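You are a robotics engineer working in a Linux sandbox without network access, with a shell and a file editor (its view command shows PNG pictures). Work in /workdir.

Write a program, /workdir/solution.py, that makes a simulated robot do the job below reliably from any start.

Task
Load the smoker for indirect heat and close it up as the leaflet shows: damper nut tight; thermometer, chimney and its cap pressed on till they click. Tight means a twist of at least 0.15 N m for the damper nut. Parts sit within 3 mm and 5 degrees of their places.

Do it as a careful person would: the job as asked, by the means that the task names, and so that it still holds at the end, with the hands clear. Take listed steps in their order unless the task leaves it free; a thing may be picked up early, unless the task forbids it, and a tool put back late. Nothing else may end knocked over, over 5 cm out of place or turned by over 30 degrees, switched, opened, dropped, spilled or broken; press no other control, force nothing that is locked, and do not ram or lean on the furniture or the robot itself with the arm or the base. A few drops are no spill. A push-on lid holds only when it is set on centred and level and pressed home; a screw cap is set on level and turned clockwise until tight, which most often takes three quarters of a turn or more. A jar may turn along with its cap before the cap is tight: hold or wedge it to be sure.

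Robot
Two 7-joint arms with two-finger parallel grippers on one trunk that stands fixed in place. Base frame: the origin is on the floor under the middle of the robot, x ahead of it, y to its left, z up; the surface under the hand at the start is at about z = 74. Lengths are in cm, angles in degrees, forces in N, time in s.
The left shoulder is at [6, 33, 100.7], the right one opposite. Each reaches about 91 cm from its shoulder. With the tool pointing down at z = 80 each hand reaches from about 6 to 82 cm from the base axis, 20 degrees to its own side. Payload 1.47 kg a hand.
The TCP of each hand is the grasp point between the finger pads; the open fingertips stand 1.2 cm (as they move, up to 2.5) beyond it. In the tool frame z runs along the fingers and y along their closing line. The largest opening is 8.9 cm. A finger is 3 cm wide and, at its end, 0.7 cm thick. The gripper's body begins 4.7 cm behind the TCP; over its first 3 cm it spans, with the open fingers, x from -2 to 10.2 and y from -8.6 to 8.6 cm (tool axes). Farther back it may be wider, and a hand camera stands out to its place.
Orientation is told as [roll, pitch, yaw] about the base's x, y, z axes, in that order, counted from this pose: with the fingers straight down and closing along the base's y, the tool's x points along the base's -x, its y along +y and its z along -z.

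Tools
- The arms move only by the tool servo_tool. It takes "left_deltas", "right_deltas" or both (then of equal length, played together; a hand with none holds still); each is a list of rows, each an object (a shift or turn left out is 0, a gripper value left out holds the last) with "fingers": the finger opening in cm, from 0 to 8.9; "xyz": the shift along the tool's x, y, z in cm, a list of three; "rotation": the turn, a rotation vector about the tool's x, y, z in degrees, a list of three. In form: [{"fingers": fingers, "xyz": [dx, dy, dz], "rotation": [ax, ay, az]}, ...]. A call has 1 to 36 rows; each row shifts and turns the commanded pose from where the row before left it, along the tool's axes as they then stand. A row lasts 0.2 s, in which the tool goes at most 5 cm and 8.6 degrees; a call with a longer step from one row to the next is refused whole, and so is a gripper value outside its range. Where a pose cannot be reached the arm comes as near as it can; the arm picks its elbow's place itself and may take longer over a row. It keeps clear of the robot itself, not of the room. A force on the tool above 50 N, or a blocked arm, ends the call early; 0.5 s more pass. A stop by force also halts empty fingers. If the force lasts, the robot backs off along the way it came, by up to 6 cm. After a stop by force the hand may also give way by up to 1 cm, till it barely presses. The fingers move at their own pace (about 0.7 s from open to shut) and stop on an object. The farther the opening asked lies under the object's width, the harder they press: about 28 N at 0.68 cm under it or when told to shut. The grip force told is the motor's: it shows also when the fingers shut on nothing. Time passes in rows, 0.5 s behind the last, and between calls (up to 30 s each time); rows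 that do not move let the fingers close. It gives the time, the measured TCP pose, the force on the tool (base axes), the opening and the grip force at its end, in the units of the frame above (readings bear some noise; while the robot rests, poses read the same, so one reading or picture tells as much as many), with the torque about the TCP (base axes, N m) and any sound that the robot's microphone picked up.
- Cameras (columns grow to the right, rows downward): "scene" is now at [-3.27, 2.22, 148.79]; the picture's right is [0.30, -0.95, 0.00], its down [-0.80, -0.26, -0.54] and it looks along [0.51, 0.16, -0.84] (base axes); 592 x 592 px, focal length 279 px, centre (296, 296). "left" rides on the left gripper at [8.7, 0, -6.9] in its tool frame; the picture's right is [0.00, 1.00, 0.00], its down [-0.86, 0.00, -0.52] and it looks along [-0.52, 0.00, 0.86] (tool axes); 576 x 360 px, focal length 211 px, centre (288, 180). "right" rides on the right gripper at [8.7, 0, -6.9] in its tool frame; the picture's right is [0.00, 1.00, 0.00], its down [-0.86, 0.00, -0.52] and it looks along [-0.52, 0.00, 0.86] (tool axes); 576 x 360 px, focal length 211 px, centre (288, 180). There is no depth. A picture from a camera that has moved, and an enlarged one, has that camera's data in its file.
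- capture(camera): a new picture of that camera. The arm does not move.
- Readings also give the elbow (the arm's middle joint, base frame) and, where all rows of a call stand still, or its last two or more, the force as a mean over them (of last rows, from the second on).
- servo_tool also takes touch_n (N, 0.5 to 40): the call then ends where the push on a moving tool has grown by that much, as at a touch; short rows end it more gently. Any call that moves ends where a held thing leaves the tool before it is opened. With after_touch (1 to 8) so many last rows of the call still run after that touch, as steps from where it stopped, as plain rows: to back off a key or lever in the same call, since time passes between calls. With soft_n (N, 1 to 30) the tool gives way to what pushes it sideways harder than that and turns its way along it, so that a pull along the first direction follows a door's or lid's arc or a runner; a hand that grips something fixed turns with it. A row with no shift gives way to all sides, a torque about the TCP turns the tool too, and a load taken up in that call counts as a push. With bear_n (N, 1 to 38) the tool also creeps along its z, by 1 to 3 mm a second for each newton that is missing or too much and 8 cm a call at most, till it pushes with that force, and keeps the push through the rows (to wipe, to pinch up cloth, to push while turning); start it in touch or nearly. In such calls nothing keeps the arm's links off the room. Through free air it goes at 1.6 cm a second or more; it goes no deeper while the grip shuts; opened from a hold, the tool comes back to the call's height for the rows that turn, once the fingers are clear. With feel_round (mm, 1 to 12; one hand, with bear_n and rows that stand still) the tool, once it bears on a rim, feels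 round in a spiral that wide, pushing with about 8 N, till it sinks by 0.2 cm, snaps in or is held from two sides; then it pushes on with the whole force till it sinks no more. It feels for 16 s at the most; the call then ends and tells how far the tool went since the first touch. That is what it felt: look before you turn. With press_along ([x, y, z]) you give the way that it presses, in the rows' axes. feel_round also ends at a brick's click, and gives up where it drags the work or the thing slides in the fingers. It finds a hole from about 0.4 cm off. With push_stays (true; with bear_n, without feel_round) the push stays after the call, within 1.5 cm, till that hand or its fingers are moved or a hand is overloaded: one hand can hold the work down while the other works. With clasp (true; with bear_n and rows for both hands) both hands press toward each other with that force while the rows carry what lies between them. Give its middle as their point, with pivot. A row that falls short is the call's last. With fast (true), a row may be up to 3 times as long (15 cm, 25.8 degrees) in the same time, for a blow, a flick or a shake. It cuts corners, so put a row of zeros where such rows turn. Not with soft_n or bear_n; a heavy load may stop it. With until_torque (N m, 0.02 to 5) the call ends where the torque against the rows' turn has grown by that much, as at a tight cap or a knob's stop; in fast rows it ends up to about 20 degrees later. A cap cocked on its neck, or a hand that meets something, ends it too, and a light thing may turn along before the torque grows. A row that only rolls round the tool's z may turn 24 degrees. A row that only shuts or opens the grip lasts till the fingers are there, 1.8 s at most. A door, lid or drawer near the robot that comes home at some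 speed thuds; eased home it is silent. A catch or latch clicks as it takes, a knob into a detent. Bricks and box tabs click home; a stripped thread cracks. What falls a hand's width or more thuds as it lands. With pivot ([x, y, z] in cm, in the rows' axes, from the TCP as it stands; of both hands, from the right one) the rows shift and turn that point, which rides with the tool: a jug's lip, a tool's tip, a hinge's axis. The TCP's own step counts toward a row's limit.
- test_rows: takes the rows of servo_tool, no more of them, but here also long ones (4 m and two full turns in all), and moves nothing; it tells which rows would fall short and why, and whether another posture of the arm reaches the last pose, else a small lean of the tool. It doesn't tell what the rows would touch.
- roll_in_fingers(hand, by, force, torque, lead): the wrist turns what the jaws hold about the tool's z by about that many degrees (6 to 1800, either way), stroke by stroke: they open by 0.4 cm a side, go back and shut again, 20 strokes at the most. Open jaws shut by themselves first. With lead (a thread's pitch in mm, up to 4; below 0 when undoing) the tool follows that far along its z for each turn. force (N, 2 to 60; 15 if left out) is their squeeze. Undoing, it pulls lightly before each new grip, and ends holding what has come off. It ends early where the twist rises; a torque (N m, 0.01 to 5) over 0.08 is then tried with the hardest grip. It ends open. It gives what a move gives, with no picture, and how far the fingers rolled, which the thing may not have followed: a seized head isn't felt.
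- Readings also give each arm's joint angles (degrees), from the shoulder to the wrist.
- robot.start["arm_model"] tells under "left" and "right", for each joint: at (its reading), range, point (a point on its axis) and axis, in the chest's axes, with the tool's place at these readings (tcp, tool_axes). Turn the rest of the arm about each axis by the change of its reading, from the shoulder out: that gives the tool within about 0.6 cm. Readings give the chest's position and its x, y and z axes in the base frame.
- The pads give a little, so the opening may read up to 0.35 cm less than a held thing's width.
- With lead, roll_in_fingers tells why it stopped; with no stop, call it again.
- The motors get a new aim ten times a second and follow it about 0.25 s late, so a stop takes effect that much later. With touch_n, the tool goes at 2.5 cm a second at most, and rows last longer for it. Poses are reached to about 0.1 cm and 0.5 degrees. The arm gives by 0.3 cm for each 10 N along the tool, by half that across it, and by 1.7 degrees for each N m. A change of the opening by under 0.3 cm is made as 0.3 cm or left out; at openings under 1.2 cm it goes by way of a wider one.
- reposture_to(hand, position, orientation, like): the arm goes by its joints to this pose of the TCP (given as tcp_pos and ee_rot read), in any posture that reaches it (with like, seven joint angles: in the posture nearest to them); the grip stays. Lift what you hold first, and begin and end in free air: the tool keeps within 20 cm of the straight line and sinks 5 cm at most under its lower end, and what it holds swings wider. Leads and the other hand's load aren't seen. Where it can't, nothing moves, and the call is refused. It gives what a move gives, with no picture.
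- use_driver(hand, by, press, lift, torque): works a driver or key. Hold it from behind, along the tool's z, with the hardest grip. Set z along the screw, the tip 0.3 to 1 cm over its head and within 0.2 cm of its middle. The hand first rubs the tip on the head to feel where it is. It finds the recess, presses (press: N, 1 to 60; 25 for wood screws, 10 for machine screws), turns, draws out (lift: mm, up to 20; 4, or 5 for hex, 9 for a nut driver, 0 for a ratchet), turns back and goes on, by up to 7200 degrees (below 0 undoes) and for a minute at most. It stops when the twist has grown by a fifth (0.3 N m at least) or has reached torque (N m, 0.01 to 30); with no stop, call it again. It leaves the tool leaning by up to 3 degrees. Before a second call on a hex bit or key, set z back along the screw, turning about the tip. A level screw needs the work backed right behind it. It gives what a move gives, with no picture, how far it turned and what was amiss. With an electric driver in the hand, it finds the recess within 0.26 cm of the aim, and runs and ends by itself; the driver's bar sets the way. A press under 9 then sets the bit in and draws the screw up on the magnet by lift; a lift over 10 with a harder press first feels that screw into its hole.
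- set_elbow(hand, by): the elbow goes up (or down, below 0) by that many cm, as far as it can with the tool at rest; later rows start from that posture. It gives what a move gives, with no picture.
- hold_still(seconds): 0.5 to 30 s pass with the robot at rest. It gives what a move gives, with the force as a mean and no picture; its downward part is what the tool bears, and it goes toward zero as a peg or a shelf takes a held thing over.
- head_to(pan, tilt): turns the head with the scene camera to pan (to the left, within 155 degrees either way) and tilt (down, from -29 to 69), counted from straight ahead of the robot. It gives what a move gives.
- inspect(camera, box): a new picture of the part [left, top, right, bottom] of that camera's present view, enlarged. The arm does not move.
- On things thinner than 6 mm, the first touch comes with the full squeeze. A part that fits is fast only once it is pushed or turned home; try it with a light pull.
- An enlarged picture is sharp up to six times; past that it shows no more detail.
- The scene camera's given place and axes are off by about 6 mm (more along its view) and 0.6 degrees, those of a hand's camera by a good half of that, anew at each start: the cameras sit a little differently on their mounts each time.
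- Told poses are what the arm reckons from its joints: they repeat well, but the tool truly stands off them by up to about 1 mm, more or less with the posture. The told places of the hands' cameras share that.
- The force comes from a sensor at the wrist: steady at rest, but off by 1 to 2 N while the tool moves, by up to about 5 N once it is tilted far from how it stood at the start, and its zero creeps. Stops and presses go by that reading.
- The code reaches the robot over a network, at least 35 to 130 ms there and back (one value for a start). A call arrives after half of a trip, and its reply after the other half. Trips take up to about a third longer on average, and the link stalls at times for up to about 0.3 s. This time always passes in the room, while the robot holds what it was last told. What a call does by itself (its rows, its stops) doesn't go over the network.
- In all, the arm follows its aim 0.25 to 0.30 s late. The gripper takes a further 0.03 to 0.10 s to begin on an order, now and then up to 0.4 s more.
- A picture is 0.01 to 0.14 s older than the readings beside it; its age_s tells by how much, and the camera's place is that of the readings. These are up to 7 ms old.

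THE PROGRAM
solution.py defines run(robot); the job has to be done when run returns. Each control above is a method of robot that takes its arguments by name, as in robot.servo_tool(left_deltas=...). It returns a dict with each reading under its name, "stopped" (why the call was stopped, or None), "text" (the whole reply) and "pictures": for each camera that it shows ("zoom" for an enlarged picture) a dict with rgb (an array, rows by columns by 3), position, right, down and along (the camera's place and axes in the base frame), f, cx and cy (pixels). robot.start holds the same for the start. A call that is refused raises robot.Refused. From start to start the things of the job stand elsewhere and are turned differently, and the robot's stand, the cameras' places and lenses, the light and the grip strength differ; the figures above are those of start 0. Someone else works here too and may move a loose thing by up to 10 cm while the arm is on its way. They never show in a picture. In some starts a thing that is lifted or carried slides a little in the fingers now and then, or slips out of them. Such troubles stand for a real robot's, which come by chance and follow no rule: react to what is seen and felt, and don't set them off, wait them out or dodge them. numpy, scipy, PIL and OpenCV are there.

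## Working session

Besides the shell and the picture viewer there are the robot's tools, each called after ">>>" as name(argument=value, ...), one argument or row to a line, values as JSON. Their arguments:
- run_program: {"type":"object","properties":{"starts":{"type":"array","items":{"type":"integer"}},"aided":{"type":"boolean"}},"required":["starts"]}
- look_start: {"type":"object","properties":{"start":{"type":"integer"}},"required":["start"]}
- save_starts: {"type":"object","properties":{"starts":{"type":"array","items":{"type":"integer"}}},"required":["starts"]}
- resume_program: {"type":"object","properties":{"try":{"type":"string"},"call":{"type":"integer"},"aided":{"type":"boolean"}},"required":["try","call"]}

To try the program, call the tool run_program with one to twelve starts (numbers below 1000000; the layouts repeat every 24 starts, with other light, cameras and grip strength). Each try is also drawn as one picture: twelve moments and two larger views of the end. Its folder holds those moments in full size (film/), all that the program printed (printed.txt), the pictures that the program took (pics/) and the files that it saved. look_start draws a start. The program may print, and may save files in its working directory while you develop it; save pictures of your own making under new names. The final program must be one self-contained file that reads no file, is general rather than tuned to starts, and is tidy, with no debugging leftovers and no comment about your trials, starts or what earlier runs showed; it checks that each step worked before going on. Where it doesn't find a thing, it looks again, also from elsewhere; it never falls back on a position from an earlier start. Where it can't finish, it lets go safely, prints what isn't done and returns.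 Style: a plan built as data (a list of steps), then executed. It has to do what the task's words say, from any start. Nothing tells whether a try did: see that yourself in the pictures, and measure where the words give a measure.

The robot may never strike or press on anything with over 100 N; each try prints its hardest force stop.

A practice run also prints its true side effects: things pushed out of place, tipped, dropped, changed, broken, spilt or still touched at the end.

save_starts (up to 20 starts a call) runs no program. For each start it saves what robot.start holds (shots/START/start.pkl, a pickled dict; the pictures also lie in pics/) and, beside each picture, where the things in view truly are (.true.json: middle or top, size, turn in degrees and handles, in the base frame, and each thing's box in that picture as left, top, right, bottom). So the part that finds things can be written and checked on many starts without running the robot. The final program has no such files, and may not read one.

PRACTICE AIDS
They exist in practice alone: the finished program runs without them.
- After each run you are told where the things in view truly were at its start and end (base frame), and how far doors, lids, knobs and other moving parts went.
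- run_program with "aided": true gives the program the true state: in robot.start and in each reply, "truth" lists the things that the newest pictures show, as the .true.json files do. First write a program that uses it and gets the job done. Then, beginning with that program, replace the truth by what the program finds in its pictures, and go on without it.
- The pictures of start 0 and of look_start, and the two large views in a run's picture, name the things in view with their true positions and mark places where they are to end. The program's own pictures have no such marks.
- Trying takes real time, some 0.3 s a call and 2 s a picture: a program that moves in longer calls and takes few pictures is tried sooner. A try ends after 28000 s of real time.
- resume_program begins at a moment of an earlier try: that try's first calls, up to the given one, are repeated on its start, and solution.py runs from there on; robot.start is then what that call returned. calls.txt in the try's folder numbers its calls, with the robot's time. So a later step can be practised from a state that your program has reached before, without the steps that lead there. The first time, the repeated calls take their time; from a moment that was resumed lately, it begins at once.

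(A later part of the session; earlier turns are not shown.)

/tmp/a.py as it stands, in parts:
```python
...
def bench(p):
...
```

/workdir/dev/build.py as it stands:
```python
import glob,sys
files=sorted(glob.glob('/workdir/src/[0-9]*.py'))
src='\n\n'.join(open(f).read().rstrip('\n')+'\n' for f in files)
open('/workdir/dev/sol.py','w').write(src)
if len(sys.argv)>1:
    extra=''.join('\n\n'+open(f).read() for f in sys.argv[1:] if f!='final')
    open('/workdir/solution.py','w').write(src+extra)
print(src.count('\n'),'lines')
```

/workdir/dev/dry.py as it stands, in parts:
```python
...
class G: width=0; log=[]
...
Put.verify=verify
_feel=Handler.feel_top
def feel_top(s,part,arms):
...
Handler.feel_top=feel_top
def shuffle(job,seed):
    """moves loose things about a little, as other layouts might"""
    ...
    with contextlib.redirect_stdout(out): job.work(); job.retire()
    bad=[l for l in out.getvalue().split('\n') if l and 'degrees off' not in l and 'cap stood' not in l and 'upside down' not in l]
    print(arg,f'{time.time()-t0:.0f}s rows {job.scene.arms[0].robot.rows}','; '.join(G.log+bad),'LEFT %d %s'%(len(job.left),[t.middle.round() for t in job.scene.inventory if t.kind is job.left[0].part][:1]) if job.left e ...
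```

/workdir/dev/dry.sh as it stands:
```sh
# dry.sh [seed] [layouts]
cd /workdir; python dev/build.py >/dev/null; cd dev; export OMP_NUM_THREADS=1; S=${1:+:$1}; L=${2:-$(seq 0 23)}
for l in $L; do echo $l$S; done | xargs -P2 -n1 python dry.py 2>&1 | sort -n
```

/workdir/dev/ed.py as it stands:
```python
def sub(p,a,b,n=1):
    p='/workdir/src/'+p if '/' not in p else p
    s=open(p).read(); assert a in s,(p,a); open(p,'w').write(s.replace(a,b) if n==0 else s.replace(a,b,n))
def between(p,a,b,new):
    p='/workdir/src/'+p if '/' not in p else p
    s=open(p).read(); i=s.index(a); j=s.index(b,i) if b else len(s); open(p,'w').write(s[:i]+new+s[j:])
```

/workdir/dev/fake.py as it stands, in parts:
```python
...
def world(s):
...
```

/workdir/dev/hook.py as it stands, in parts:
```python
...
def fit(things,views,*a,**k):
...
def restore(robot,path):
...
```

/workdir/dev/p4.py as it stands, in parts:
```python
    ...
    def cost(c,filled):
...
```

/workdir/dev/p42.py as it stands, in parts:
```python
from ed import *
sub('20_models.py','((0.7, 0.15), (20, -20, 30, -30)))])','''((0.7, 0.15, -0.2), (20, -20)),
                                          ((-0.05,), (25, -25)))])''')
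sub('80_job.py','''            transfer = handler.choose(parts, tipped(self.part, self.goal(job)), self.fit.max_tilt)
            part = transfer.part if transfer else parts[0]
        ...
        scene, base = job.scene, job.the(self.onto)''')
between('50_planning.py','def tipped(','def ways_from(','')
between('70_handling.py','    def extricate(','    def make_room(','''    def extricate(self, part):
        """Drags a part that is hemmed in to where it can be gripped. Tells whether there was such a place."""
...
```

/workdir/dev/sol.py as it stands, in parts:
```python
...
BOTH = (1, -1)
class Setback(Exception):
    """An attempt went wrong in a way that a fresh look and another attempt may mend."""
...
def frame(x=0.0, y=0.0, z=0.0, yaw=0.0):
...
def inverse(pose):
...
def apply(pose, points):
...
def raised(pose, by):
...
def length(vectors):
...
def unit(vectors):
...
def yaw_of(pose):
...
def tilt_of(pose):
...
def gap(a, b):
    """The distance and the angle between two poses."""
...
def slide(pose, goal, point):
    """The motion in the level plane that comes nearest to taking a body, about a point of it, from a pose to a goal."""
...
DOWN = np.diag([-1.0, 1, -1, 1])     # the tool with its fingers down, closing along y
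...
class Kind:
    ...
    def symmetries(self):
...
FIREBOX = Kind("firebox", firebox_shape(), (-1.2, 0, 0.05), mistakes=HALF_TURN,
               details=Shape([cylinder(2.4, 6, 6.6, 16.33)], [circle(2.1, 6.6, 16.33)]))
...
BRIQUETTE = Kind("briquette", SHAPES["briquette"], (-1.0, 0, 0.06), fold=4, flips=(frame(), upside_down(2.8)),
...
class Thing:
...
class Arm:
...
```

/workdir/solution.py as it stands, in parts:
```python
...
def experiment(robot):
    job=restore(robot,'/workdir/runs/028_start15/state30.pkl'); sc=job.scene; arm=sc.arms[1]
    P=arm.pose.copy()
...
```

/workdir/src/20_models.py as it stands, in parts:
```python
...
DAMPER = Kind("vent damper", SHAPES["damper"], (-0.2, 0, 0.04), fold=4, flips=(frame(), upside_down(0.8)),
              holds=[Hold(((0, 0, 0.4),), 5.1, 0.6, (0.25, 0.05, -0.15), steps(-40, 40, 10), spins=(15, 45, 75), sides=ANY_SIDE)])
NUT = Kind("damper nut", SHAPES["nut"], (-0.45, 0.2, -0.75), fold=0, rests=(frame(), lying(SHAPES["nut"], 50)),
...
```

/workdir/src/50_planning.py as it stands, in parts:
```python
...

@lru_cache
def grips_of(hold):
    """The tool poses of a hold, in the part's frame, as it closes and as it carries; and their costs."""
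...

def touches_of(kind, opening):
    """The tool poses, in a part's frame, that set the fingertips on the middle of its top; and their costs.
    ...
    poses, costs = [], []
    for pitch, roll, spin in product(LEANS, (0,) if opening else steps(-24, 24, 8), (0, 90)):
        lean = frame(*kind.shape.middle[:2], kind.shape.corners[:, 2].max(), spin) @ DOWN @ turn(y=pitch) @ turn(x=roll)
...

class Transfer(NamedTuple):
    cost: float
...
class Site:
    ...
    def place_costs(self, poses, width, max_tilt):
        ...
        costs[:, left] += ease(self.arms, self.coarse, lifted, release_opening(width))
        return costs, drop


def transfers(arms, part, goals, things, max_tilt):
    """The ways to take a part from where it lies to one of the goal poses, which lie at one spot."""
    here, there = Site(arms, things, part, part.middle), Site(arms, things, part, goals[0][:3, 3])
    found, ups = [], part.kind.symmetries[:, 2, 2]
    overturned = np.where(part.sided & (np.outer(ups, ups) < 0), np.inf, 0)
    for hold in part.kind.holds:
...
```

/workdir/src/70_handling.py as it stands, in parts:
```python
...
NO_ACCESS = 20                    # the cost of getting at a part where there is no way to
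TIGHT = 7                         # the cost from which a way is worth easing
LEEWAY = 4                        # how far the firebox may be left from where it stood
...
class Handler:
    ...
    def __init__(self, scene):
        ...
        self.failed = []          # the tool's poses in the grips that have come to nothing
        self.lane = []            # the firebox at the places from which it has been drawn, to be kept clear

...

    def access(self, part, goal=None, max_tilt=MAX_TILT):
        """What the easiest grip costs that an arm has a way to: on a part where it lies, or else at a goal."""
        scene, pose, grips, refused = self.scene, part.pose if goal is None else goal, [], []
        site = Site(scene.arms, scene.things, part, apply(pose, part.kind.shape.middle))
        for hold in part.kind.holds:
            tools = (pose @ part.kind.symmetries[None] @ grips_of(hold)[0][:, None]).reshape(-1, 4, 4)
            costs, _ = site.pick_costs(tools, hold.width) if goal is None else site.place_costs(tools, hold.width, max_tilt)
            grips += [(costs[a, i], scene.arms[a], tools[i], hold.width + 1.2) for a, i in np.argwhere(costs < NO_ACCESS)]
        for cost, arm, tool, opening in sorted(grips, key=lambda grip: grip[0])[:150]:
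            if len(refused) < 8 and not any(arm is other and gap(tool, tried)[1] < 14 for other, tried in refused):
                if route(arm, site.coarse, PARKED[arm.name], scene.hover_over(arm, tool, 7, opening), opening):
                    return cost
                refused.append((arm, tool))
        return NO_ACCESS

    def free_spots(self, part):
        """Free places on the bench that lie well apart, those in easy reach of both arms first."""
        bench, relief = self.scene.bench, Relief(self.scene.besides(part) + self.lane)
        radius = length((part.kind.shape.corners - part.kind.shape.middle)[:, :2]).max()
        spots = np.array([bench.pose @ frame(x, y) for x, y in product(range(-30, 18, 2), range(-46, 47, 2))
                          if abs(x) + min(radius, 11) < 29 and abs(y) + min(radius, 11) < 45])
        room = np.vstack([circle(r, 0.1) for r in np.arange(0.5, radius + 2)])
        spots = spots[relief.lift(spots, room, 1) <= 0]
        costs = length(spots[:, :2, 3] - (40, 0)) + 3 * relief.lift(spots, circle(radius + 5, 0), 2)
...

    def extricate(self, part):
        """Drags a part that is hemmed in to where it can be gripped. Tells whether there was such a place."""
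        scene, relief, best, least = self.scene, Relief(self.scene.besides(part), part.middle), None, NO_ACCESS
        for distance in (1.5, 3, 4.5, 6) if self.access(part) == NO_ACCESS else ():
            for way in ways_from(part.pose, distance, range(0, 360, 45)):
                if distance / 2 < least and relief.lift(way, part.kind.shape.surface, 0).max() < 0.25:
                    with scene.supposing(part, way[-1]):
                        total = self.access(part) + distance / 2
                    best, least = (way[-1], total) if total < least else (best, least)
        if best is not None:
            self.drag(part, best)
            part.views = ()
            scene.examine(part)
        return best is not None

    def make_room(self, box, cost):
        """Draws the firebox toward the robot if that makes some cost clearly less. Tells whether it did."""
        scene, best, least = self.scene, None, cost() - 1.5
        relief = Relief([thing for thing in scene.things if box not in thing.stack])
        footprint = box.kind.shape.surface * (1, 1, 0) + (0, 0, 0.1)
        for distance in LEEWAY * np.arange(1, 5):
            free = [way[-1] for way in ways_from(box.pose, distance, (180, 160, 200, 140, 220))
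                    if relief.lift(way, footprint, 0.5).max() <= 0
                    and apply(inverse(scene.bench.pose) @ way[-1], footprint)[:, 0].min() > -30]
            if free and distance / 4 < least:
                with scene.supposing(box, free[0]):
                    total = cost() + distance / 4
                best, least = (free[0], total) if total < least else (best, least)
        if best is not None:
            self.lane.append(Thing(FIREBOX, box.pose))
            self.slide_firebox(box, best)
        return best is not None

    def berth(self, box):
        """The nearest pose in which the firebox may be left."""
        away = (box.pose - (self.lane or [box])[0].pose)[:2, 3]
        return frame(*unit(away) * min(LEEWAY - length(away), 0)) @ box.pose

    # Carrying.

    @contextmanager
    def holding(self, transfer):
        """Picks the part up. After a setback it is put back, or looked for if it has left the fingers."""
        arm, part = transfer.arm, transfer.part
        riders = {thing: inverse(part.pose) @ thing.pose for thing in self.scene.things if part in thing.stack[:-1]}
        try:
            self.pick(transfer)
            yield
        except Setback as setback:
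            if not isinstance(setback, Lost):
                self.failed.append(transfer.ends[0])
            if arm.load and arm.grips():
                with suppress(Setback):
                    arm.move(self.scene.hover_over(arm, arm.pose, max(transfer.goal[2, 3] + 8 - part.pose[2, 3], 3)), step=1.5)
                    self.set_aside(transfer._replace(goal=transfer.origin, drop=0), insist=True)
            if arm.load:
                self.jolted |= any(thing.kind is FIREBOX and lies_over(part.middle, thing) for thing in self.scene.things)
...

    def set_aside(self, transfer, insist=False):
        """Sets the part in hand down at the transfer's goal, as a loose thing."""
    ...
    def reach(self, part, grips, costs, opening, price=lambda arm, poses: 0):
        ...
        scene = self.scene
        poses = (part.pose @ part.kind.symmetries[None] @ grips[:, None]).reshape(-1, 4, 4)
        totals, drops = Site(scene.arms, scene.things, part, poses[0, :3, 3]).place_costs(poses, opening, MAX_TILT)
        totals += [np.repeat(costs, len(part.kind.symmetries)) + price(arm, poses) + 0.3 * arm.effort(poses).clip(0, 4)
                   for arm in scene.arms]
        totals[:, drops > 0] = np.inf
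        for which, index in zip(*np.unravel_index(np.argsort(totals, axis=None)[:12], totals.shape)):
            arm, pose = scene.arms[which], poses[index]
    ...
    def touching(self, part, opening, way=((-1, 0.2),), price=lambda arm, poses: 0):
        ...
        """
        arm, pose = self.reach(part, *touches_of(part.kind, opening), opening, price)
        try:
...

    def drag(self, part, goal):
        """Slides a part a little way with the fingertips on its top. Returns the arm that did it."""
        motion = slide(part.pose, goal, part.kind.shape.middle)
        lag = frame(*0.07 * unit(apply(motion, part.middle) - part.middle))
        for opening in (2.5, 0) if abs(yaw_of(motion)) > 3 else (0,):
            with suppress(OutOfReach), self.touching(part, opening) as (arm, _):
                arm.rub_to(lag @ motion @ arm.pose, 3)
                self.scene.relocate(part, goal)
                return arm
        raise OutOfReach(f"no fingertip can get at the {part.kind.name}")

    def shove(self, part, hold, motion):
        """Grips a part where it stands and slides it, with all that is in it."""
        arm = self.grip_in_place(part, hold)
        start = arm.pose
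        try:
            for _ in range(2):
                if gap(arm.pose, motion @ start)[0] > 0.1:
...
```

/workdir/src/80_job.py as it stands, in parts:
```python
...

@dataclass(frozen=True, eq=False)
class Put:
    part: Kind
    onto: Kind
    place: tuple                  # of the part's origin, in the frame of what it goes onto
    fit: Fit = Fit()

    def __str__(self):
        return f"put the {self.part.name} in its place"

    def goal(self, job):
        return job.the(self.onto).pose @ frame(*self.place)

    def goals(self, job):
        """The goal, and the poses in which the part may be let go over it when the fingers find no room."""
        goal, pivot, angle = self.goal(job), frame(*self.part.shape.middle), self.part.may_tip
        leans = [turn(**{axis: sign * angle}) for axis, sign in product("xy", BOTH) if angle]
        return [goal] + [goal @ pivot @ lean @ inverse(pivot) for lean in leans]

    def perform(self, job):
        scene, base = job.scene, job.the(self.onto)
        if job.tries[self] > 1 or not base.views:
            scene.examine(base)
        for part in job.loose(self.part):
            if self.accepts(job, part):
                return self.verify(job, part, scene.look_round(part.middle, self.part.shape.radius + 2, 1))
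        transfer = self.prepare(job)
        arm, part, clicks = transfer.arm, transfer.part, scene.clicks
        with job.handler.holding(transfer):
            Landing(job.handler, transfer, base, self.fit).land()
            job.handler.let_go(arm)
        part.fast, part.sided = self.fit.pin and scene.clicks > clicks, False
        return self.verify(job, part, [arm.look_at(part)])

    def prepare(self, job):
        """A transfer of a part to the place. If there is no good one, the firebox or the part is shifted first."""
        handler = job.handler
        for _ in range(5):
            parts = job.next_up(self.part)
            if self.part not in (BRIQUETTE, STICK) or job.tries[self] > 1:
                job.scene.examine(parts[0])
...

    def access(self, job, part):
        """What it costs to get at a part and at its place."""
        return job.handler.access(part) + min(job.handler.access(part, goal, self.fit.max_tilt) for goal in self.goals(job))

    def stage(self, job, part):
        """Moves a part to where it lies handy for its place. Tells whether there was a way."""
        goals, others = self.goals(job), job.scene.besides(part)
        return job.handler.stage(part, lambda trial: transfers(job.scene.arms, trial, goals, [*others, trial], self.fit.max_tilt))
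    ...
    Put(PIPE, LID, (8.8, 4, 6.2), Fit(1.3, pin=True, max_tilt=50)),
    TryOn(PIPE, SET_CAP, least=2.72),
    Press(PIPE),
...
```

```bash
cd /workdir; cut -c1-220 runs/031_start15/log.txt | sed -E 's/ T\[[^]]*\]//; s/ J\[[^]]*\]//; s/ r\[[^]]*\]//; s/ e[0-9]+ / /; s/ g[0-9.]+ / /' | grep -E "##|snap|touch_n|bear|hold"
```

```text
   c1017 1634s r 27 {'touch_n': 2.5} p[51.28,-0.31,100.63] F[0.0,-0.6,2.0] w4.75 row 23 (right hand): TOUCH 
## rim 0 1.8 100.63 clicks 0
   c1020 1642s r 27 {'touch_n': 2.5} p[47.8,-1.25,100.65] F[0.2,-0.3,1.4] w4.75 row 21 (right hand): TOUCH 
## rim 0 -1.8 100.65 clicks 0
   c1023 1649s r 27 {'touch_n': 2.5} p[49.05,0.96,100.64] F[-0.1,-0.6,1.5] w4.75 row 22 (right hand): TOUCH 
## rim 1.8 0 100.64 clicks 0
   c1026 1656s r 28 {'touch_n': 2.5} p[50.02,-2.47,100.89] F[-0.2,-0.2,0.8] w4.73 row 13 (right hand): TOUCH 
## rim -1.8 0 100.89 clicks 0
   c1029 1662s r 30 {'touch_n': 2.5} p[51.31,-0.32,100.87] F[0.1,-0.4,1.8] w4.73 row 18 (right hand): TOUCH 
## rim 0 1.8 100.87 clicks 0
   c1032 1668s r 29 {'touch_n': 2.5} p[51.72,-0.15,100.87] F[0.3,-0.7,1.4] w4.73 row 17 (right hand): TOUCH 
## rim 0 2.3 100.87 clicks 0
   c1039 1678s r 29 {'touch_n': 2} p[49.5,-0.79,100.11] F[0.0,-0.4,1.3] w4.73 row 15 (right hand): TOUCH 
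## socket 2 0.04 100.11 clicks 0
## rose 100.29 clicks 0
   c1044 1687s r 30 {'touch_n': 2.5} p[49.5,-0.75,100.1] F[-0.4,-0.7,1.4] w4.73 row 15 (right hand): TOUCH 
## socket 2.5 0.04 100.1 clicks 0
## rose 100.3 clicks 0
   c1049 1694s r 29 {'touch_n': 2.5} p[49.51,-0.7,100.12] F[0.3,-0.4,1.4] w4.73 row 13 (right hand): TOUCH 
## socket 2.5 0.04 100.12 clicks 0
## rose 100.28 clicks 0
   c1055 1702s r 15 {'touch_n': 2.5} p[49.49,-0.78,100.09] F[-0.1,-0.7,1.2] w4.73 row 9 (right hand): TOUCH 
## socket 2.5 0.08 100.09 clicks 0
## rose 100.29 clicks 0
   c1060 1708s r 8 {'touch_n': 3} p[49.46,-0.77,100.12] F[-0.4,-0.4,1.5] w4.73 row 5 (right hand): TOUCH 
## socket 3 0.16 100.12 clicks 0
## rose 100.29 clicks 0
   c1067 1716s r 8 {'touch_n': 3} p[49.54,-0.76,100.11] F[0.1,-0.5,1.1] w4.73 row 5 (right hand): TOUCH 
## socket 3 0.16 100.11 clicks 0
## rose 100.33 clicks 0
   c1072 1725s r 31 {'touch_n': 3} p[49.48,-0.73,100.1] F[0.1,-0.6,1.3] w4.73 row 17 (right hand): TOUCH 
## socket 3 0.04 100.1 clicks 0
## rose 100.28 clicks 0
   c1077 1733s r 31 {'touch_n': 4} p[49.53,-0.77,100.09] F[-0.1,-0.3,1.5] w4.73 row 15 (right hand): TOUCH 
## socket 4 0.04 100.09 clicks 0
## rose 100.28 clicks 0
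   c1083 1742s r 33 {'touch_n': 5} p[49.45,-0.78,100.09] F[0.0,-0.4,1.6] w4.73 row 20 (right hand): TOUCH 
## socket 5 0.04 100.09 clicks 0
## rose 100.27 clicks 0
   c1088 1752s r 31 {'touch_n': 7} p[49.54,-0.77,100.1] F[0.0,-0.8,1.4] w4.73 row 22 (right hand): TOUCH 
## socket 7 0.04 100.1 clicks 0
## rose 100.24 clicks 0
```

```bash
cd /workdir/dev; cp -r ../src snap/src_c14; cat > p43.py <<'EOF'
from ed import *
H='70_handling.py'; J='80_job.py'
between(H,'    def make_room(self, box, cost):','    def berth(self, box):','''    def make_room(self, box, cost):
        """Draws the firebox toward the robot if that makes some cost clearly less. Tells whether it did.

        What lies in its way is moved first.
        """
        scene, best, least = self.scene, None, cost() - 1.5
        reliefs = {thing: Relief([scene.bench, thing]) for thing in scene.things[1:] if box not in thing.stack}
        footprint = box.kind.shape.surface * (1, 1, 0) + (0, 0, 0.1)
        for distance in LEEWAY * np.arange(1, 5):
            ways = [(way[-1], [thing for thing, relief in reliefs.items() if relief.lift(way, footprint, 0.5).max() > 0])
                    for way in ways_from(box.pose, distance, (180, 160, 200, 140, 220))]
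            for goal, obstacles in ways[:1] + [min(ways[1:], key=lambda way: len(way[1]))] * bool(ways[0][1]):
                price = distance / 4 + 2 * len(obstacles)
                if (price < least and all(thing.kind.holds for thing in obstacles)
                        and apply(inverse(scene.bench.pose) @ goal, footprint)[:, 0].min() > -30):
                    with scene.supposing(box, goal):
                        total = cost() + price
                    best, least = ((goal, obstacles), total) if total < least else (best, least)
        if best is None:
            return False
        goal, obstacles = best
        self.lane += [Thing(FIREBOX, box.pose), Thing(FIREBOX, goal)]
        if not all(self.stage(thing) for thing in obstacles):
            return False
        self.slide_firebox(box, goal)
        return True

''')
sub(H,"self.lane = []            # the firebox at the places from which it has been drawn, to be kept clear","self.lane = []            # the firebox at the places between which it is slid, to be kept clear")
sub(H,'''                    arm.move(self.scene.hover_over(arm, arm.pose, max(transfer.goal[2, 3] + 8 - part.pose[2, 3], 3)), step=1.5)
                    self.set_aside(transfer._replace(goal=transfer.origin, drop=0), insist=True)
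''','''                    self.put_back(transfer)
''')
sub(H,'''    def set_aside(self, transfer, insist=False):''','''    def put_back(self, transfer):
        """Takes the part in hand back to where it lay."""
        arm, under = transfer.arm, (transfer.goal - transfer.part.pose)[2, 3]
        arm.move(self.scene.hover_over(arm, arm.pose, max(under + 8, 3)), step=1.5)
        self.set_aside(transfer._replace(goal=transfer.origin, drop=0), insist=True)

    def set_aside(self, transfer, insist=False):''')
between(H,'    @contextmanager\n    def touching(','    def drag(self','''    @contextmanager
    def touching(self, part, opening):
        """Sets the fingertips of an arm on top of a part."""
        arm, pose = self.reach(part, *touches_of(part.kind, opening), opening)
        try:
            if not arm.feel_to(raised(pose, -1), 2.5, 0.2):
                raise Setback(f"the fingertips missed the {part.kind.name}")
            yield arm
        finally:
            arm.rise(1.2)
            arm.move(self.scene.hover_over(arm, arm.pose, 5), step=2)

''')
sub(H,'as (arm, _):','as arm:'); sub(J,'as (arm, _):','as arm:')
between(J,'    def access(self, job, part):','    def stage(self, job, part):','''    def access(self, job, part):
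        """What it costs to get at a part and at its place; more if no one grip will do for both."""
        handler, goals, max_tilt = job.handler, self.goals(job), self.fit.max_tilt
        return (handler.access(part) + min(handler.access(part, goal, max_tilt) for goal in goals)
                + TIGHT * (not handler.options([part], goals, max_tilt)))

''')
between(J,'@dataclass(frozen=True, eq=False)\nclass TryOn:','@dataclass(frozen=True, eq=False)\nclass Press:','''@dataclass(frozen=True, eq=False)
class TryOn:
    """Tells a tube's like ends apart: the catch in the one that belongs on top keeps the cap from going right in."""
    part: Kind
    cap: Put
    deepest: float                # how far the cap goes into that end

    def __str__(self):
        return f"stand the {self.part.name} the right way up"

    def perform(self, job):
        tube, transfer, clicks = job.the(self.part), self.cap.prepare(job), job.scene.clicks
        with job.handler.holding(transfer):
            Landing(job.handler, transfer, tube.base, self.cap.fit).land()
            if job.scene.clicks > clicks:
                transfer.part.fast = True
                job.handler.let_go(transfer.arm)
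                return tube
            depth = self.gauge(transfer.arm)
            job.handler.put_back(transfer)
        print(f"The {self.cap.part.name} goes {depth:.2f} cm into the {self.part.name}.")
        if depth > self.deepest:
            tube.pose, tube.base, tube.sided = tube.pose @ self.part.flips[1], None, True
            raise Setback("it is upside down")
        return tube

    def gauge(self, arm):
        """Sets the cap in hand by turns on the rim and into the tube, till the heights repeat. Returns their difference."""
        inside, heights = arm.pose, [arm.pose[2, 3]]
        on_rim = raised(min((inside @ frame(y=1.8 * side) for side in BOTH), key=lambda pose: pose[0, 3]), self.deepest)
        for spot in [on_rim, inside] * 3:
            arm.move(raised(arm.pose, on_rim[2, 3] + 0.8 - arm.pose[2, 3]), step=0.7)
            arm.align(raised(spot, arm.pose[2, 3] - spot[2, 3]))
            if not arm.feel_to(raised(spot, -0.6), 2.5, 0.08):
                break
            heights.append(arm.pose[2, 3])
            if len(heights) > 2 and abs(heights[-1] - heights[-3]) < 0.035:
                depth = abs(heights[-2] - (heights[-1] + heights[-3]) / 2)
                if abs(depth - self.deepest) < 0.2:
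                    return depth
        raise Setback(f"the {self.cap.part.name} does not sit steadily on it")


''')
sub(J,'TryOn(PIPE, SET_CAP, least=2.72)','TryOn(PIPE, SET_CAP, deepest=0.82)')
s=open('dry.py').read()
a=s.index('_feel=Handler.feel_top'); b=s.index('def shuffle')
s=s[:a]+'''def gauge(s,arm):
    G.n=getattr(G,'n',0)+1
    return 0.88 if G.n%2 else 0.76
TryOn.gauge=gauge
'''+s[b:]
s=s.replace("'cap stood'","'cm into the'")
open('dry.py','w').write(s)
EOF
python p43.py; cat > e8.py <<'EOF'
def experiment(robot):
    job=restore(robot,'/workdir/runs/028_start15/state30.pkl'); sc=job.scene; arm=sc.arms[1]
    print([ (PLAN.index(s),str(s)) for s in job.left])
    job.done={s:job.the(s.part) if isinstance(s,Put) and s.part not in(BRIQUETTE,STICK) else None for s in PLAN[:31]}
    cap=job.the(CAP); origin=cap.pose
    arm.take(cap,frame(z=1.92)@DOWN@frame(*-cap.kind.shape.middle))
    arm.move(raised(arm.pose,4),step=1.5)
    sc.go(arm,raised(frame(*(origin-cap.pose)[:3,3])@arm.pose,5)); job.handler.lay_down(arm); sc.examine(cap)
    g=TryOn.gauge; n=[0]
    def gauge(s,a):
        d=g(s,a); n[0]+=1; print('GAUGE',d); return 0.9 if n[0]==1 else d
    TryOn.gauge=gauge
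    job.work(); job.retire()
EOF
python build.py hook.py e8.py; (sh dry.sh "" > /tmp/dry.txt 2>&1 &) ; sleep 2; python build.py hook.py e8.py
```

```text
2598 lines
2598 lines
```

>>> resume_program(
  try="028_start15",
  call=1045,
  aided=true,
)

```text
start 15: the program ran to its end; ended at 2258 s after 415 calls; force stops 0; side effects: none; picture: runs/032_start15/film.png
truly, at the start (base frame, cm): smoker firebox middle [45.5, 5.6, 80.1], turned -90.0 degrees; charcoal basket middle [26.2, 43.0, 77.0], turned 1.0 degrees; charcoal briquette middle [25.3, 30.6, 75.4], turned -107.0 degrees; charcoal briquette middle [22.6, 23.3, 75.4], turned -91.0 degrees; charcoal briquette middle [24.5, 11.7, 75.4], turned -158.0 degrees; charcoal briquette middle [31.7, 31.3, 75.4], turned -85.0 degrees; charcoal briquette middle [29.6, 23.1, 75.4], turned -56.0 degrees; charcoal briquette middle [31.6, 14.7, 75.4], turned -94.0 degrees; hickory stick middle [24.9, 2.6, 75.2], turned 5.0 degrees; hickory stick middle [31.1, 6.2, 75.2], turned -11.0 degrees; heat baffle middle [32.1, -10.1, 77.2], turned 6.0 degrees; drip pan middle [29.4, -31.8, 76.1], turned 0.0 degrees; cooking grate middle [45.3, -26.8, 75.9], turned -90.0 degrees; peppered brisket piece middle [24.9, -10.2, 76.0], turned 6.0 degrees; smoker lid middle [46.0, 38.8, 79.2], turned -90.0 degrees; vent damper middle [68.4, 8.5, 74.4], turned -72.0 degrees
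truly, at the end (base frame, cm): smoker firebox middle [45.5, 5.6, 80.1], turned -90.0 degrees; smoker lid middle [45.5, 8.1, 90.7], turned -90.0 degrees; vent damper middle [45.5, 15.6, 92.1], turned -89.0 degrees; grease cup middle [45.5, -8.3, 80.4], turned -162.0 degrees; damper nut middle [45.4, 15.6, 93.3], turned 22.0 degrees; lid thermometer middle [41.3, 1.5, 93.5], turned -136.0 degrees; chimney pipe middle [49.5, -0.7, 94.3], turned -46.0 degrees; chimney cap middle [49.5, -0.7, 97.8], turned 135.0 degrees; black lead middle [45.0, -52.5, 74.3]; white lead middle [45.0, -64.7, 74.3]
```

```bash
cd /workdir; cut -c1-220 runs/032_start15/log.txt | sed -E 's/ T\[[^]]*\]//; s/ J\[[^]]*\]//; s/ r\[[^]]*\]//; s/ e[0-9]+ / /; s/ g[0-9.]+ / /' | grep -E "^==|^[A-Z\[]|snap|TOUCH|bear|hold|Error|line"; cat /tmp/dry.txt | cut -c1-330
```

```text
[(30, 'put the chimney pipe in its place'), (31, 'stand the chimney pipe the right way up'), (32, 'press the chimney pipe home'), (33, 'put the chimney cap in its place'), (34, 'press the chimney cap home')]
   c1020 1638s r 4 {'touch_n': 3} p[62.35,-17.38,78.43] F[0.4,-0.5,1.1] w4.75 row 4 (right hand): TOUCH 
== step 31 stand the chimney pipe the right way up call 1032 t 1654.7 real 23
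   c1063 1695s r 13 {'touch_n': 3} p[49.47,-0.77,99.83] F[-0.2,-0.4,1.2] w4.75 row 13 (right hand): TOUCH 
   c1066 1701s r 18 {'touch_n': 2.5} p[47.76,-0.34,100.61] F[0.0,-0.3,1.1] w4.75 row 14 (right hand): TOUCH 
   c1070 1710s r 29 {'touch_n': 2.5} p[49.47,-0.74,99.82] F[0.2,-0.2,0.7] w4.75 row 25 (right hand): TOUCH 
GAUGE 0.7850000000000108
   c1081 1729s r 9 {'touch_n': 3} p[62.34,-17.41,78.4] F[0.0,-0.5,0.7] w4.75 row 8 (right hand): TOUCH 
The chimney cap goes 0.90 cm into the chimney pipe.
Trying to stand the chimney pipe the right way up: it is upside down.
== step 30 put the chimney pipe in its place call 1085 t 1733.0 real 87
   c1113 1785s r 11 {'touch_n': 3} p[25.58,1.4,77.24] F[0.9,0.7,1.9] w3.87 row 10 (right hand): TOUCH 
   c1150 1837s l 15 {'touch_n': 3} p[49.5,0.46,96.6] F[1.5,0.2,0.4] w3.76 row 15 (left hand): TOUCH 
The chimney pipe is 0.09 cm and 0.0 degrees off its place.
== step 31 stand the chimney pipe the right way up call 1154 t 1841.3 real 182
   c1188 1897s r 13 {'touch_n': 3} p[49.51,-0.79,99.71] F[0.0,-0.5,1.5] w4.75 row 13 (right hand): TOUCH 
   c1192 1904s r 19 {'touch_n': 2.5} p[47.99,-1.69,100.61] F[-0.2,-0.6,1.1] w4.75 row 14 (right hand): TOUCH 
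   c1196 1913s r 29 {'touch_n': 2.5} p[49.55,-0.74,99.71] F[0.0,-0.3,1.3] w4.75 row 25 (right hand): TOUCH 
GAUGE 0.9000000000000057
   c1202 1928s r 11 {'touch_n': 3} p[62.34,-17.48,78.38] F[-0.1,-0.3,1.4] w4.75 row 11 (right hand): TOUCH 
The chimney cap goes 0.90 cm into the chimney pipe.
Trying to stand the chimney pipe the right way up: it is upside down.
== step 30 put the chimney pipe in its place call 1206 t 1932.0 real 254
   c1237 1983s r 10 {'touch_n': 3} p[25.58,1.38,77.21] F[0.8,1.3,1.5] w3.76 row 9 (right hand): TOUCH 
   c1275 2037s l 15 {'touch_n': 3} p[49.47,0.41,96.55] F[1.2,-0.1,0.8] w3.76 row 15 (left hand): TOUCH 
The chimney pipe is 0.08 cm and 0.0 degrees off its place.
== step 31 stand the chimney pipe the right way up call 1279 t 2040.8 real 345
   c1348 2129s r 13 {'touch_n': 3} p[49.42,-0.73,99.79] F[0.0,-0.1,1.6] w4.75 row 13 (right hand): TOUCH 
   c1351 2135s r 18 {'touch_n': 2.5} p[48.21,-1.97,100.59] F[0.0,-0.1,0.9] w4.75 row 14 (right hand): TOUCH 
   c1354 2142s r 28 {'touch_n': 2.5} p[49.43,-0.77,99.82] F[0.0,0.0,0.8] w4.75 row 23 (right hand): TOUCH 
GAUGE 0.7849999999999966
   c1363 2160s r 9 {'touch_n': 3} p[62.28,-17.45,78.35] F[-0.1,-0.1,0.8] w4.75 row 7 (right hand): TOUCH 
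The chimney cap goes 0.78 cm into the chimney pipe.
== step 32 press the chimney pipe home call 1367 t 2163.9 real 439
   c1371 2173s r 15 {'touch_n': 2.5} p[49.51,-0.72,99.52] F[0.0,0.1,1.3] w2.53 row 12 (right hand): TOUCH 
   c1372 2175s r 5 {'bear_n': 16} p[49.59,-0.71,99.47] F[-2.0,-0.3,15.3] w2.55  
   c1373 2176s r 5 {'bear_n': 26} p[49.61,-0.69,99.37] F[-5.4,-0.5,25.9] w2.6  ['heard: snap']
== step 33 put the chimney cap in its place call 1376 t 2180.4 real 455
   c1414 2232s r 13 {'touch_n': 3} p[49.49,-0.81,99.74] F[0.1,0.6,1.1] w4.75 row 13 (right hand): TOUCH 
The chimney cap is 0.02 cm and 0.0 degrees off its place.
== step 34 press the chimney cap home call 1418 t 2235.9 real 496
   c1422 2243s r 14 {'touch_n': 2.5} p[49.48,-0.79,102.16] F[0.2,-0.1,1.2] w0.0 row 11 (right hand): TOUCH 
   c1423 2244s r 5 {'bear_n': 16} p[49.48,-0.79,102.04] F[-4.2,-1.6,15.9] w0.0  ['heard: snap']
END calls 1429 t 2258.3 real 515
0 26s rows 5087 stick l c7.2 t25/0; STAGE nut l c4.8 t30/30; dampe r c10.7 t30/30 
1 25s rows 4516 SLIDE [-4.  0.] at 19 
2 28s rows 4764 stick l c8.6 t25/0; dampe r c8.6 t40/40; STAGE dampe r c8.6 t40/40 
3 32s rows 5204 STAGE therm r c4.9 t22/45; STAGE pipe l c5.4 t21/21 tip90 
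4 32s rows 5627 SLIDE [-8.  0.] at 15; SLIDE [4. 0.] at 23; STAGE pipe l c4.9 t23/67 tip180 
5 31s rows 4885  
6 42s rows 5604 reach stick o0 t20; stick r c7.1 t25/0 
7 35s rows 5843 SLIDE [-8.  0.] at 15; SLIDE [4. 0.] at 23; STAGE nut r c5.0 t5/45; reach therm o0.0 t10; pipe l c9.0 t27/67 tip180; STAGE pipe l c9.0 t27/67 tip180; reach cap o0.0 t10 
8 28s rows 5279 STAGE dampe l c5.4 t30/30; nut r c7.3 t30/30 
9 26s rows 5062 stick l c7.2 t25/0; cup l c8.6 t23/23; dampe r c8.4 t30/30; STAGE therm r c3.2 t12/45; reach cap o0.0 t10 
10 29s rows 4982 pipe l c9.4 t33/30 tip90; STAGE pipe l c9.4 t33/30 tip90 
11 30s rows 5280 cup l c8.1 t15/15; nut r c10.1 t60/60; STAGE nut r c10.1 t60/60 
12 25s rows 4871 STAGE cap r c5.6 t30/30; STAGE cap r c5.6 t30/30; reach pipe o2.5 t10; reach cap o0.0 t10 
13 27s rows 4934  
14 19s rows 2500 SLIDE [-3.1  2.6] at 3; Trying to bring the vent damper within reach: no fingertip can get at the vent damper.; Trying to bring the vent damper within reach: no fingertip can get at the vent damper. LEFT 17 [array([83.,  2., 74.])]
15 30s rows 4680 STAGE dampe l c3.8 t20/20 
16 31s rows 4889 SLIDE [-4.  0.] at 18 
17 27s rows 4683 stick l c9.0 t25/0; pipe l c10.4 t27/67; STAGE pipe l c10.4 t27/67 
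18 32s rows 4944 pipe l c7.6 t40/52 tip180; STAGE pipe l c7.6 t40/52 tip180; reach pipe o2.5 t10; reach cap o0.0 t10 
19 32s rows 5126 SLIDE [-12.   0.] at 15; SLIDE [8. 0.] at 23; STAGE therm r c2.4 t4/45; reach therm o0.0 t10; reach pipe o2.5 t20; reach cap o0.0 t20 
20 27s rows 4952 stick l c8.6 t25/0; SLIDE [-4.  0.] at 21 
21 25s rows 4786 SLIDE [-4.  0.] at 21; dampe r c7.6 t20/20 
22 29s rows 4791 stick l c8.3 d0.6 t20/20 
23 29s rows 5516 dampe r c9.5 t30/30; STAGE pipe l c5.1 t22/68 tip180 
```

```bash
cd /workdir/dev; python - <<'EOF'
from ed import *
sub('80_job.py','deepest=0.82','deepest=0.84')
EOF
python build.py; cat > x7.py <<'EOF'
import dry
from dry import *
sol.ATTEMPTS=1
job=G.job=world(14); G.log=[]
with contextlib.redirect_stdout(io.StringIO()): job.work()
step=job.left[0]; h=job.handler; sc=job.scene; box=job.the(FIREBOX); part=job.the(DAMPER); print(part.middle,box.middle,sc.bench.pose[:3,3])
for d in (0,4,8,12,16,30):
    with sc.supposing(box,frame(-d)@box.pose):
        site=Site(sc.arms,sc.things,part,part.middle); hold=DAMPER.holds[0]
        tools=(part.pose @ part.kind.symmetries[None] @ grips_of(hold)[0][:, None]).reshape(-1, 4, 4)
        tools=tools[tilt_of(tools@DOWN)<70]
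        costs,_=site.pick_costs(tools,hold.width)
        st=np.min([a.strain(tools) for a in sc.arms],0)
        print(d,h.access(part),costs.min(),'strain',st.min(),tilt_of(tools[st.argmin()]@DOWN),(st<1).sum(),site.fine.hand_lift(tools[st<1],hold.width,.1).round(2)[:30])
EOF
python x7.py
```

```text
2598 lines
[83.32  2.22 74.4 ] [64.83 12.65 81.44] [66.67 12.04 74.  ]
0 20 inf strain 0.7018685608050481 40.00076276134288 20 [12.29 11.71  8.5   7.53  8.11  7.53 12.14 11.56  8.43  8.34  7.38  7.95  7.38 11.98 11.41  8.38  8.33  7.48  7.83  7.22]
4 20 inf strain 0.7018685608050481 40.00076276134288 20 [12.29 11.71  5.53  2.59  6.34  4.95 12.14 11.56  0.7   5.38  2.43  6.59  5.27 11.98 11.41  0.55  5.22  3.45  6.64  5.12]
8 20 inf strain 0.7018685608050481 40.00076276134288 20 [ 0.86  0.28  0.86  0.28  0.86  0.28  0.7   0.12  0.7   0.7   0.12  0.7   0.12 10.02 -0.03  0.55  0.55 -0.03  0.55 -0.03]
12 20 inf strain 0.7018685608050481 40.00076276134288 20 [ 0.86  0.28  0.86  0.28  0.86  0.28  0.7   0.12  0.7   0.7   0.12  0.7   0.12  0.55 -0.03  0.55  0.55 -0.03  0.55 -0.03]
16 20 inf strain 0.7018685608050481 40.00076276134288 20 [ 0.86  0.28  0.86  0.28  0.86  0.28  0.7   0.12  0.7   0.7   0.12  0.7   0.12  0.55 -0.03  0.55  0.55 -0.03  0.55 -0.03]
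30 2.8118276773644353 2.8118276773644353 strain 0.7018685608050481 40.00076276134288 20 [ 0.86  0.28  0.86  0.28  0.86  0.28  0.7   0.12  0.7   0.7   0.12  0.7   0.12  0.55 -0.03  0.55  0.55 -0.03  0.55 -0.03]
```

```bash
cd /workdir/dev; python - <<'EOF'
from ed import *
sub('20_models.py','(0.25, 0.05, -0.15), steps(-40, 40, 10)','(0.25, 0.05, -0.15), steps(-60, 60, 10)')
H='70_handling.py'
sub(H,'''            ways = [(way[-1], [thing for thing, relief in reliefs.items() if relief.lift(way, footprint, 0.5).max() > 0])
                    for way in ways_from(box.pose, distance, (180, 160, 200, 140, 220))]
            for goal, obstacles in ways[:1] + [min(ways[1:], key=lambda way: len(way[1]))] * bool(ways[0][1]):
                price = distance / 4 + 2 * len(obstacles)
''','''            for rank, way in enumerate(ways_from(box.pose, distance, (180, 160, 200))):
                obstacles = [thing for thing, relief in reliefs.items() if relief.lift(way, footprint, 0.5).max() > 0]
                goal, price = way[-1], distance / 4 + bool(rank) + 2 * len(obstacles)
''')
EOF
python build.py; python x7.py; sh dry.sh "" "14 16 19 4"
```

```text
2597 lines
[83.32  2.22 74.4 ] [63.89 10.08 81.44] [66.67 12.04 74.  ]
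0 20 inf strain 0.5474446326209994 50.000762761342656 92 [13.59 12.44  8.37  7.79  8.11  7.79 13.39 12.7  15.98 14.78  9.41  9.55  8.03  8.72 10.    9.61  9.53  9.31 16.11 15.33 18.07 17.02 11.07 11.11 10.29 10.33
 12.3  11.26 12.28 11.23]
4 20 inf strain 0.5474446326209994 50.000762761342656 92 [12.27 11.59  3.17  0.83  5.53  1.48  2.39  1.7  14.67 13.98  1.01  5.81  0.32  5.12  7.92  4.8   8.6   7.24  6.87  4.05 17.11 15.93  6.87  9.21  2.74  8.43
 10.45  9.67 11.25 10.2 ]
8 20 inf strain 0.5474446326209994 50.000762761342656 92 [0.86 0.28 0.86 0.28 0.86 0.28 2.39 1.7  3.2  1.7  1.01 1.01 0.32 0.32 1.01 0.32 3.2  0.4  4.83 4.05 7.74 5.44 1.12 1.12 0.34 0.34 6.87 4.65 7.74 5.17]
12 20 inf strain 0.5474446326209994 50.000762761342656 92 [0.86 0.28 0.86 0.28 0.86 0.28 2.39 1.7  2.39 1.7  1.01 1.01 0.32 0.32 1.01 0.32 1.01 0.32 4.83 4.05 4.83 4.05 1.12 1.12 0.34 0.34 3.43 1.03 2.29 1.48]
16 20 inf strain 0.5474446326209994 50.000762761342656 92 [0.86 0.28 0.86 0.28 0.86 0.28 2.39 1.7  2.39 1.7  1.01 1.01 0.32 0.32 1.01 0.32 1.01 0.32 4.83 4.05 4.83 4.05 1.12 1.12 0.34 0.34 1.12 0.34 1.12 0.34]
30 2.8118276773644353 2.8118276773644353 strain 0.5474446326209994 50.000762761342656 92 [0.86 0.28 0.86 0.28 0.86 0.28 2.39 1.7  2.39 1.7  1.01 1.01 0.32 0.32 1.01 0.32 1.01 0.32 4.83 4.05 4.83 4.05 1.12 1.12 0.34 0.34 1.12 0.34 1.12 0.34]
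4 33s rows 5627 SLIDE [-8.  0.] at 15; SLIDE [4. 0.] at 23; STAGE pipe l c4.9 t23/67 tip180 
14 21s rows 2596 STAGE stick l c3.5 t20/20; SLIDE [-4.  0.] at 3; Trying to bring the vent damper within reach: no fingertip can get at the vent damper.; Trying to bring the vent damper within reach: no fingertip can get at the vent damper. LEFT 17 [array([83.,  2., 74.])]
16 36s rows 4889 SLIDE [-4.  0.] at 18 
19 31s rows 5126 SLIDE [-12.   0.] at 15; SLIDE [8. 0.] at 23; STAGE therm r c2.4 t4/45; reach therm o0.0 t10; reach pipe o2.5 t20; reach cap o0.0 t20 
```

```bash
cd /workdir/dev; python - <<'EOF'
from ed import *
sub('20_models.py','(0.25, 0.05, -0.15), steps(-60, 60, 10)','(0.25, 0.05, -0.15), steps(-40, 40, 10)')
sub('50_planning.py','product(LEANS, (0,) if opening else steps(-24, 24, 8), (0, 90))','product(steps(-60, 60, 10), (0,) if opening else steps(-24, 24, 8), (0, 90))')
EOF
python build.py; python dry.py -v 14 | tr ';' '\n' | tail -22
```

```text
2597 lines
14 20s rows 2596 baske l c0.2 t0/0
 stick l c3.5 t20/20
 STAGE stick l c3.5 t20/20
 SLIDE [-4.  0.] at 3
 briqu l c18.1 d2.0 t12/26 tip14
 briqu l c18.2 d2.2 t12/26 tip14
 briqu l c6.0 d2.1 t0/0
 briqu l c3.3 d0.7 t0/0
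 briqu l c7.9 d2.0 t10/10
 briqu l c7.6 d2.2 t10/10
 stick l c4.7 d0.7 t0/0
 stick l c1.4 t0/0
 pan l c1.2 t5/5
 baffl l c0.7 t0/0
 cup l c4.8 d0.2 t15/15
 grate r c1.7 t20/20
 brisk l c0.4 t0/0
 Trying to bring the vent damper within reach: no fingertip can get at the vent damper.
 Trying to bring the vent damper within reach: no fingertip can get at the vent damper. LEFT 17 [array([83.,  2., 74.])]
```

```bash
cd /workdir/dev; cat > x7.py <<'EOF'
import dry
from dry import *
sol.ATTEMPTS=1
job=G.job=world(14); G.log=[]
with contextlib.redirect_stdout(io.StringIO()): job.work()
step=job.left[0]; h=job.handler; sc=job.scene; box=job.the(FIREBOX); part=job.the(DAMPER); print(part.middle,box.middle,sc.bench.pose[:3,3])
for d,e in ((0,0),(4,0),(8,0),(12,0),(16,0),(12,4),(16,5),(20,7),(0,8),(8,8)):
    with sc.supposing(box,frame(-d,e)@box.pose):
        site=Site(sc.arms,sc.things,part,part.middle)
        tools=(part.pose @ part.kind.symmetries[None] @ touches_of(DAMPER,0)[0][:, None]).reshape(-1, 4, 4)
        costs,drops=site.place_costs(tools,0,70)
        out=[]
        for a in sc.arms:
            ok=(a.strain(tools)<1)&(site.fine.hand_lift(tools,0,.1)<=0)
            L=site.coarse.arm_lift(a,tools[ok]) if ok.any() else np.array([99])
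            out+=[a.name,ok.sum(),L.min().round(1),ok.any() and tilt_of(tools[ok][L.argmin()]@DOWN).round()]
        print(d,e,h.access(part),costs.min(1),out)
EOF
python x7.py
```

```text
[83.32  2.22 74.4 ] [63.89 10.08 81.44] [66.67 12.04 74.  ]
0 0 20 [inf inf] ['left', np.int64(0), np.int64(99), np.False_, 'right', np.int64(0), np.int64(99), np.False_]
4 0 20 [ inf 3.73] ['left', np.int64(10), np.float64(0.7), np.float64(38.0), 'right', np.int64(4), np.float64(-0.4), np.float64(54.0)]
8 0 20 [ inf 3.73] ['left', np.int64(32), np.float64(0.4), np.float64(38.0), 'right', np.int64(12), np.float64(-4.1), np.float64(54.0)]
12 0 20 [2.54 3.7 ] ['left', np.int64(40), np.float64(-0.5), np.float64(38.0), 'right', np.int64(20), np.float64(-5.6), np.float64(54.0)]
16 0 20 [2.5 3.7] ['left', np.int64(44), np.float64(-2.9), np.float64(43.0), 'right', np.int64(22), np.float64(-5.6), np.float64(54.0)]
12 4 20 [2.54 2.97] ['left', np.int64(42), np.float64(-0.5), np.float64(38.0), 'right', np.int64(22), np.float64(-6.0), np.float64(52.0)]
16 5 20 [2.5  2.84] ['left', np.int64(48), np.float64(-2.9), np.float64(43.0), 'right', np.int64(26), np.float64(-7.6), np.float64(50.0)]
20 7 2.8118276773644353 [2.33 2.84] ['left', np.int64(48), np.float64(-3.5), np.float64(38.0), 'right', np.int64(26), np.float64(-7.6), np.float64(50.0)]
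0 8 20 [ inf 2.84] ['left', np.int64(4), np.float64(4.9), np.float64(50.0), 'right', np.int64(18), np.float64(-7.6), np.float64(50.0)]
8 8 20 [ inf 2.84] ['left', np.int64(40), np.float64(0.8), np.float64(38.0), 'right', np.int64(22), np.float64(-6.0), np.float64(52.0)]
```

```bash
cd /workdir/dev; cat > p44.py <<'EOF'
from ed import *
H='70_handling.py'; J='80_job.py'
sub(H,'''TIGHT = 7 ''','''TOUCH_ONLY = 11                   # the least cost of getting at one that can be touched but not gripped
TIGHT = 7 ''')
between(H,'    def access(self, part','    def free_spots(','''    def access(self, part, goal=None, max_tilt=MAX_TILT):
        """What the easiest grip costs that an arm has a way to: on a part where it lies, or else at a goal."""
        scene, kind, pose, ways, refused = self.scene, part.kind, part.pose if goal is None else goal, [], []
        site = Site(scene.arms, scene.things, part, apply(pose, kind.shape.middle))

        def offer(tools, costs, opening):
            ways.extend((costs[a, i], scene.arms[a], tools[i], opening) for a, i in np.argwhere(costs < NO_ACCESS))

        for hold in kind.holds:
            tools = all_round(kind, pose, grips_of(hold)[0])
            costs, _ = site.pick_costs(tools, hold.width) if goal is None else site.place_costs(tools, hold.width, max_tilt)
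            offer(tools, costs, hold.width + 1.2)
        if not ways and goal is None:
            tools = all_round(kind, pose, touches_of(kind, 0)[0])
            offer(tools, TOUCH_ONLY + site.touch_costs(tools, 0), 0)
        for cost, arm, tool, opening in sorted(ways, key=lambda way: way[0])[:150]:
            if len(refused) < 8 and not any(arm is other and gap(tool, tried)[1] < 14 for other, tried in refused):
                if route(arm, site.coarse, PARKED[arm.name], scene.hover_over(arm, tool, 7, opening), opening):
                    return cost
                refused.append((arm, tool))
        return NO_ACCESS

''')
between(H,'    def extricate(self, part):','    def make_room(','''    def extricate(self, part):
        """Drags a part that is hemmed in to where it can be gripped. Tells whether there was a way."""
        scene, relief, places = self.scene, Relief(self.scene.besides(part), part.middle), []
        for distance in (1.5, 3, 4.5, 6) if TOUCH_ONLY <= self.access(part) < NO_ACCESS else ():
            for way in ways_from(part.pose, distance, range(0, 360, 45)):
                if relief.lift(way, part.kind.shape.surface, 0).max() < 0.25:
                    with scene.supposing(part, way[-1]):
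                        cost = self.access(part)
                    places += [(cost + distance / 2, way[-1])] * int(cost < TOUCH_ONLY)
        for _, place in sorted(places, key=lambda place: place[0]):
            with suppress(OutOfReach):
                self.drag(part, place)
                part.views = ()
                scene.examine(part)
                return True
        return False

''')
sub(H,'''        poses = (part.pose @ part.kind.symmetries[None] @ grips[:, None]).reshape(-1, 4, 4)
        totals, drops = Site(scene.arms, scene.things, part, poses[0, :3, 3]).place_costs(poses, opening, MAX_TILT)
''','''        poses = all_round(part.kind, part.pose, grips)
        totals = Site(scene.arms, scene.things, part, part.middle).touch_costs(poses, opening)
''')
sub(H,'''        totals[:, drops > 0] = np.inf
''','')
sub(H,'def touching(self, part, opening):','def touching(self, part, opening, price=lambda arm, poses: 0):')
sub(H,'*touches_of(part.kind, opening), opening)','*touches_of(part.kind, opening), opening, price)')
between(H,'    def drag(self, part, goal):','    def shove(','''    def drag(self, part, goal):
        """Slides a part a little way with the fingertips on its top. Returns the arm that did it."""
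        motion = slide(part.pose, goal, part.kind.shape.middle)
        shift = apply(motion, part.middle) - part.middle

        def onward(arm, poses):
            site = Site([arm], self.scene.things, part, part.middle)
            return sum(site.touch_costs(frame(*share * shift) @ poses, 0)[0] for share in (0.5, 1) if length(shift) > 1)

        for opening in (2.5, 0) if abs(yaw_of(motion)) > 3 else (0,):
            with suppress(OutOfReach), self.touching(part, opening, onward) as arm:
                arm.rub_to(frame(*0.07 * unit(shift)) @ motion @ arm.pose, 3)
                self.scene.relocate(part, goal)
                return arm
        raise OutOfReach(f"no fingertip can get at the {part.kind.name}")

''')
P='50_planning.py'
sub(P,'''class Transfer(NamedTuple):''','''def all_round(kind, pose, tools):
    """Tool poses in a part's frame, for each turn in which the part looks the same at a pose."""
    return (pose @ kind.symmetries[None] @ tools[:, None]).reshape(-1, 4, 4)


class Transfer(NamedTuple):''')
sub(P,'''        return costs, drop

''','''        return costs, drop

    def touch_costs(self, poses, opening):
        """What it costs each arm to get right to the poses."""
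        costs, drop = self.place_costs(poses, opening, MAX_TILT)
        return np.where(drop > 0, np.inf, costs)

''')
sub(P,'''def touches_of(''','''@lru_cache
def touches_of(''')
EOF
python p44.py; python build.py; python dry.py -v 14 | tr ';' '\n' | tail -22
```

```text
2622 lines
 pan l c1.2 t5/5
 baffl l c0.7 t0/0
 cup l c4.8 d0.2 t15/15
 grate r c1.7 t20/20
 brisk l c0.4 t0/0
 SLIDE [-4.  0.] at 18
 reach dampe o0 t54
 dampe r c7.4 t40/40
 STAGE dampe r c7.4 t40/40
 SLIDE [ 4. -0.] at 23
 lid l c0.1 t0/0
 dampe l c0.0 t0/0
 nut r c4.2 t30/30
 therm r c2.5 t30/30
 pipe l c5.1 t45/45
 cap r c2.1 t16/15
 pipe l c4.1 t45/45 tip90
 pipe r c4.1 t45/45
 cap r c2.1 t16/15
 reach pipe o2.5 t20
 cap r c2.1 t16/15
 reach cap o0.0 t20 
```

```bash
cd /workdir/dev; cat e6.py
```

```text
ATTEMPTS=5
START=int(os.getcwd().split('start')[-1]) if 'start' in os.getcwd() else -1
def flip_test(job):
    sc=job.scene; arm=sc.arms[0]; sc.park(sc.arms[1]); sc.park(arm)
    print('FLIP TEST')
    arm.call('reposture_to',hand='left',position=[30.45,0.28,100],orientation=[0,0,-135],like=[12,36,58,107,144,-58,-49])
    with suppress(Setback):
        p=frame(31.2,-4.4,97,99.8)@turn(y=-10.6)@DOWN
        arm.move(*sweep_poses(arm,arm.pose,p))
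    print('flipped',arm.flipped)
    try: sc.make_way(arm)
    except Setback as e: print('FAILED',e)
def experiment(robot):
    job=Job(robot,PLAN)
    try:
        if START==14:
            job.attempt(PLAN[0]); flip_test(job)
        job.work()
    finally:
        job.retire()
        for task in dict.fromkeys(map(str, job.left)): print(f"Not done: {task}.")
```

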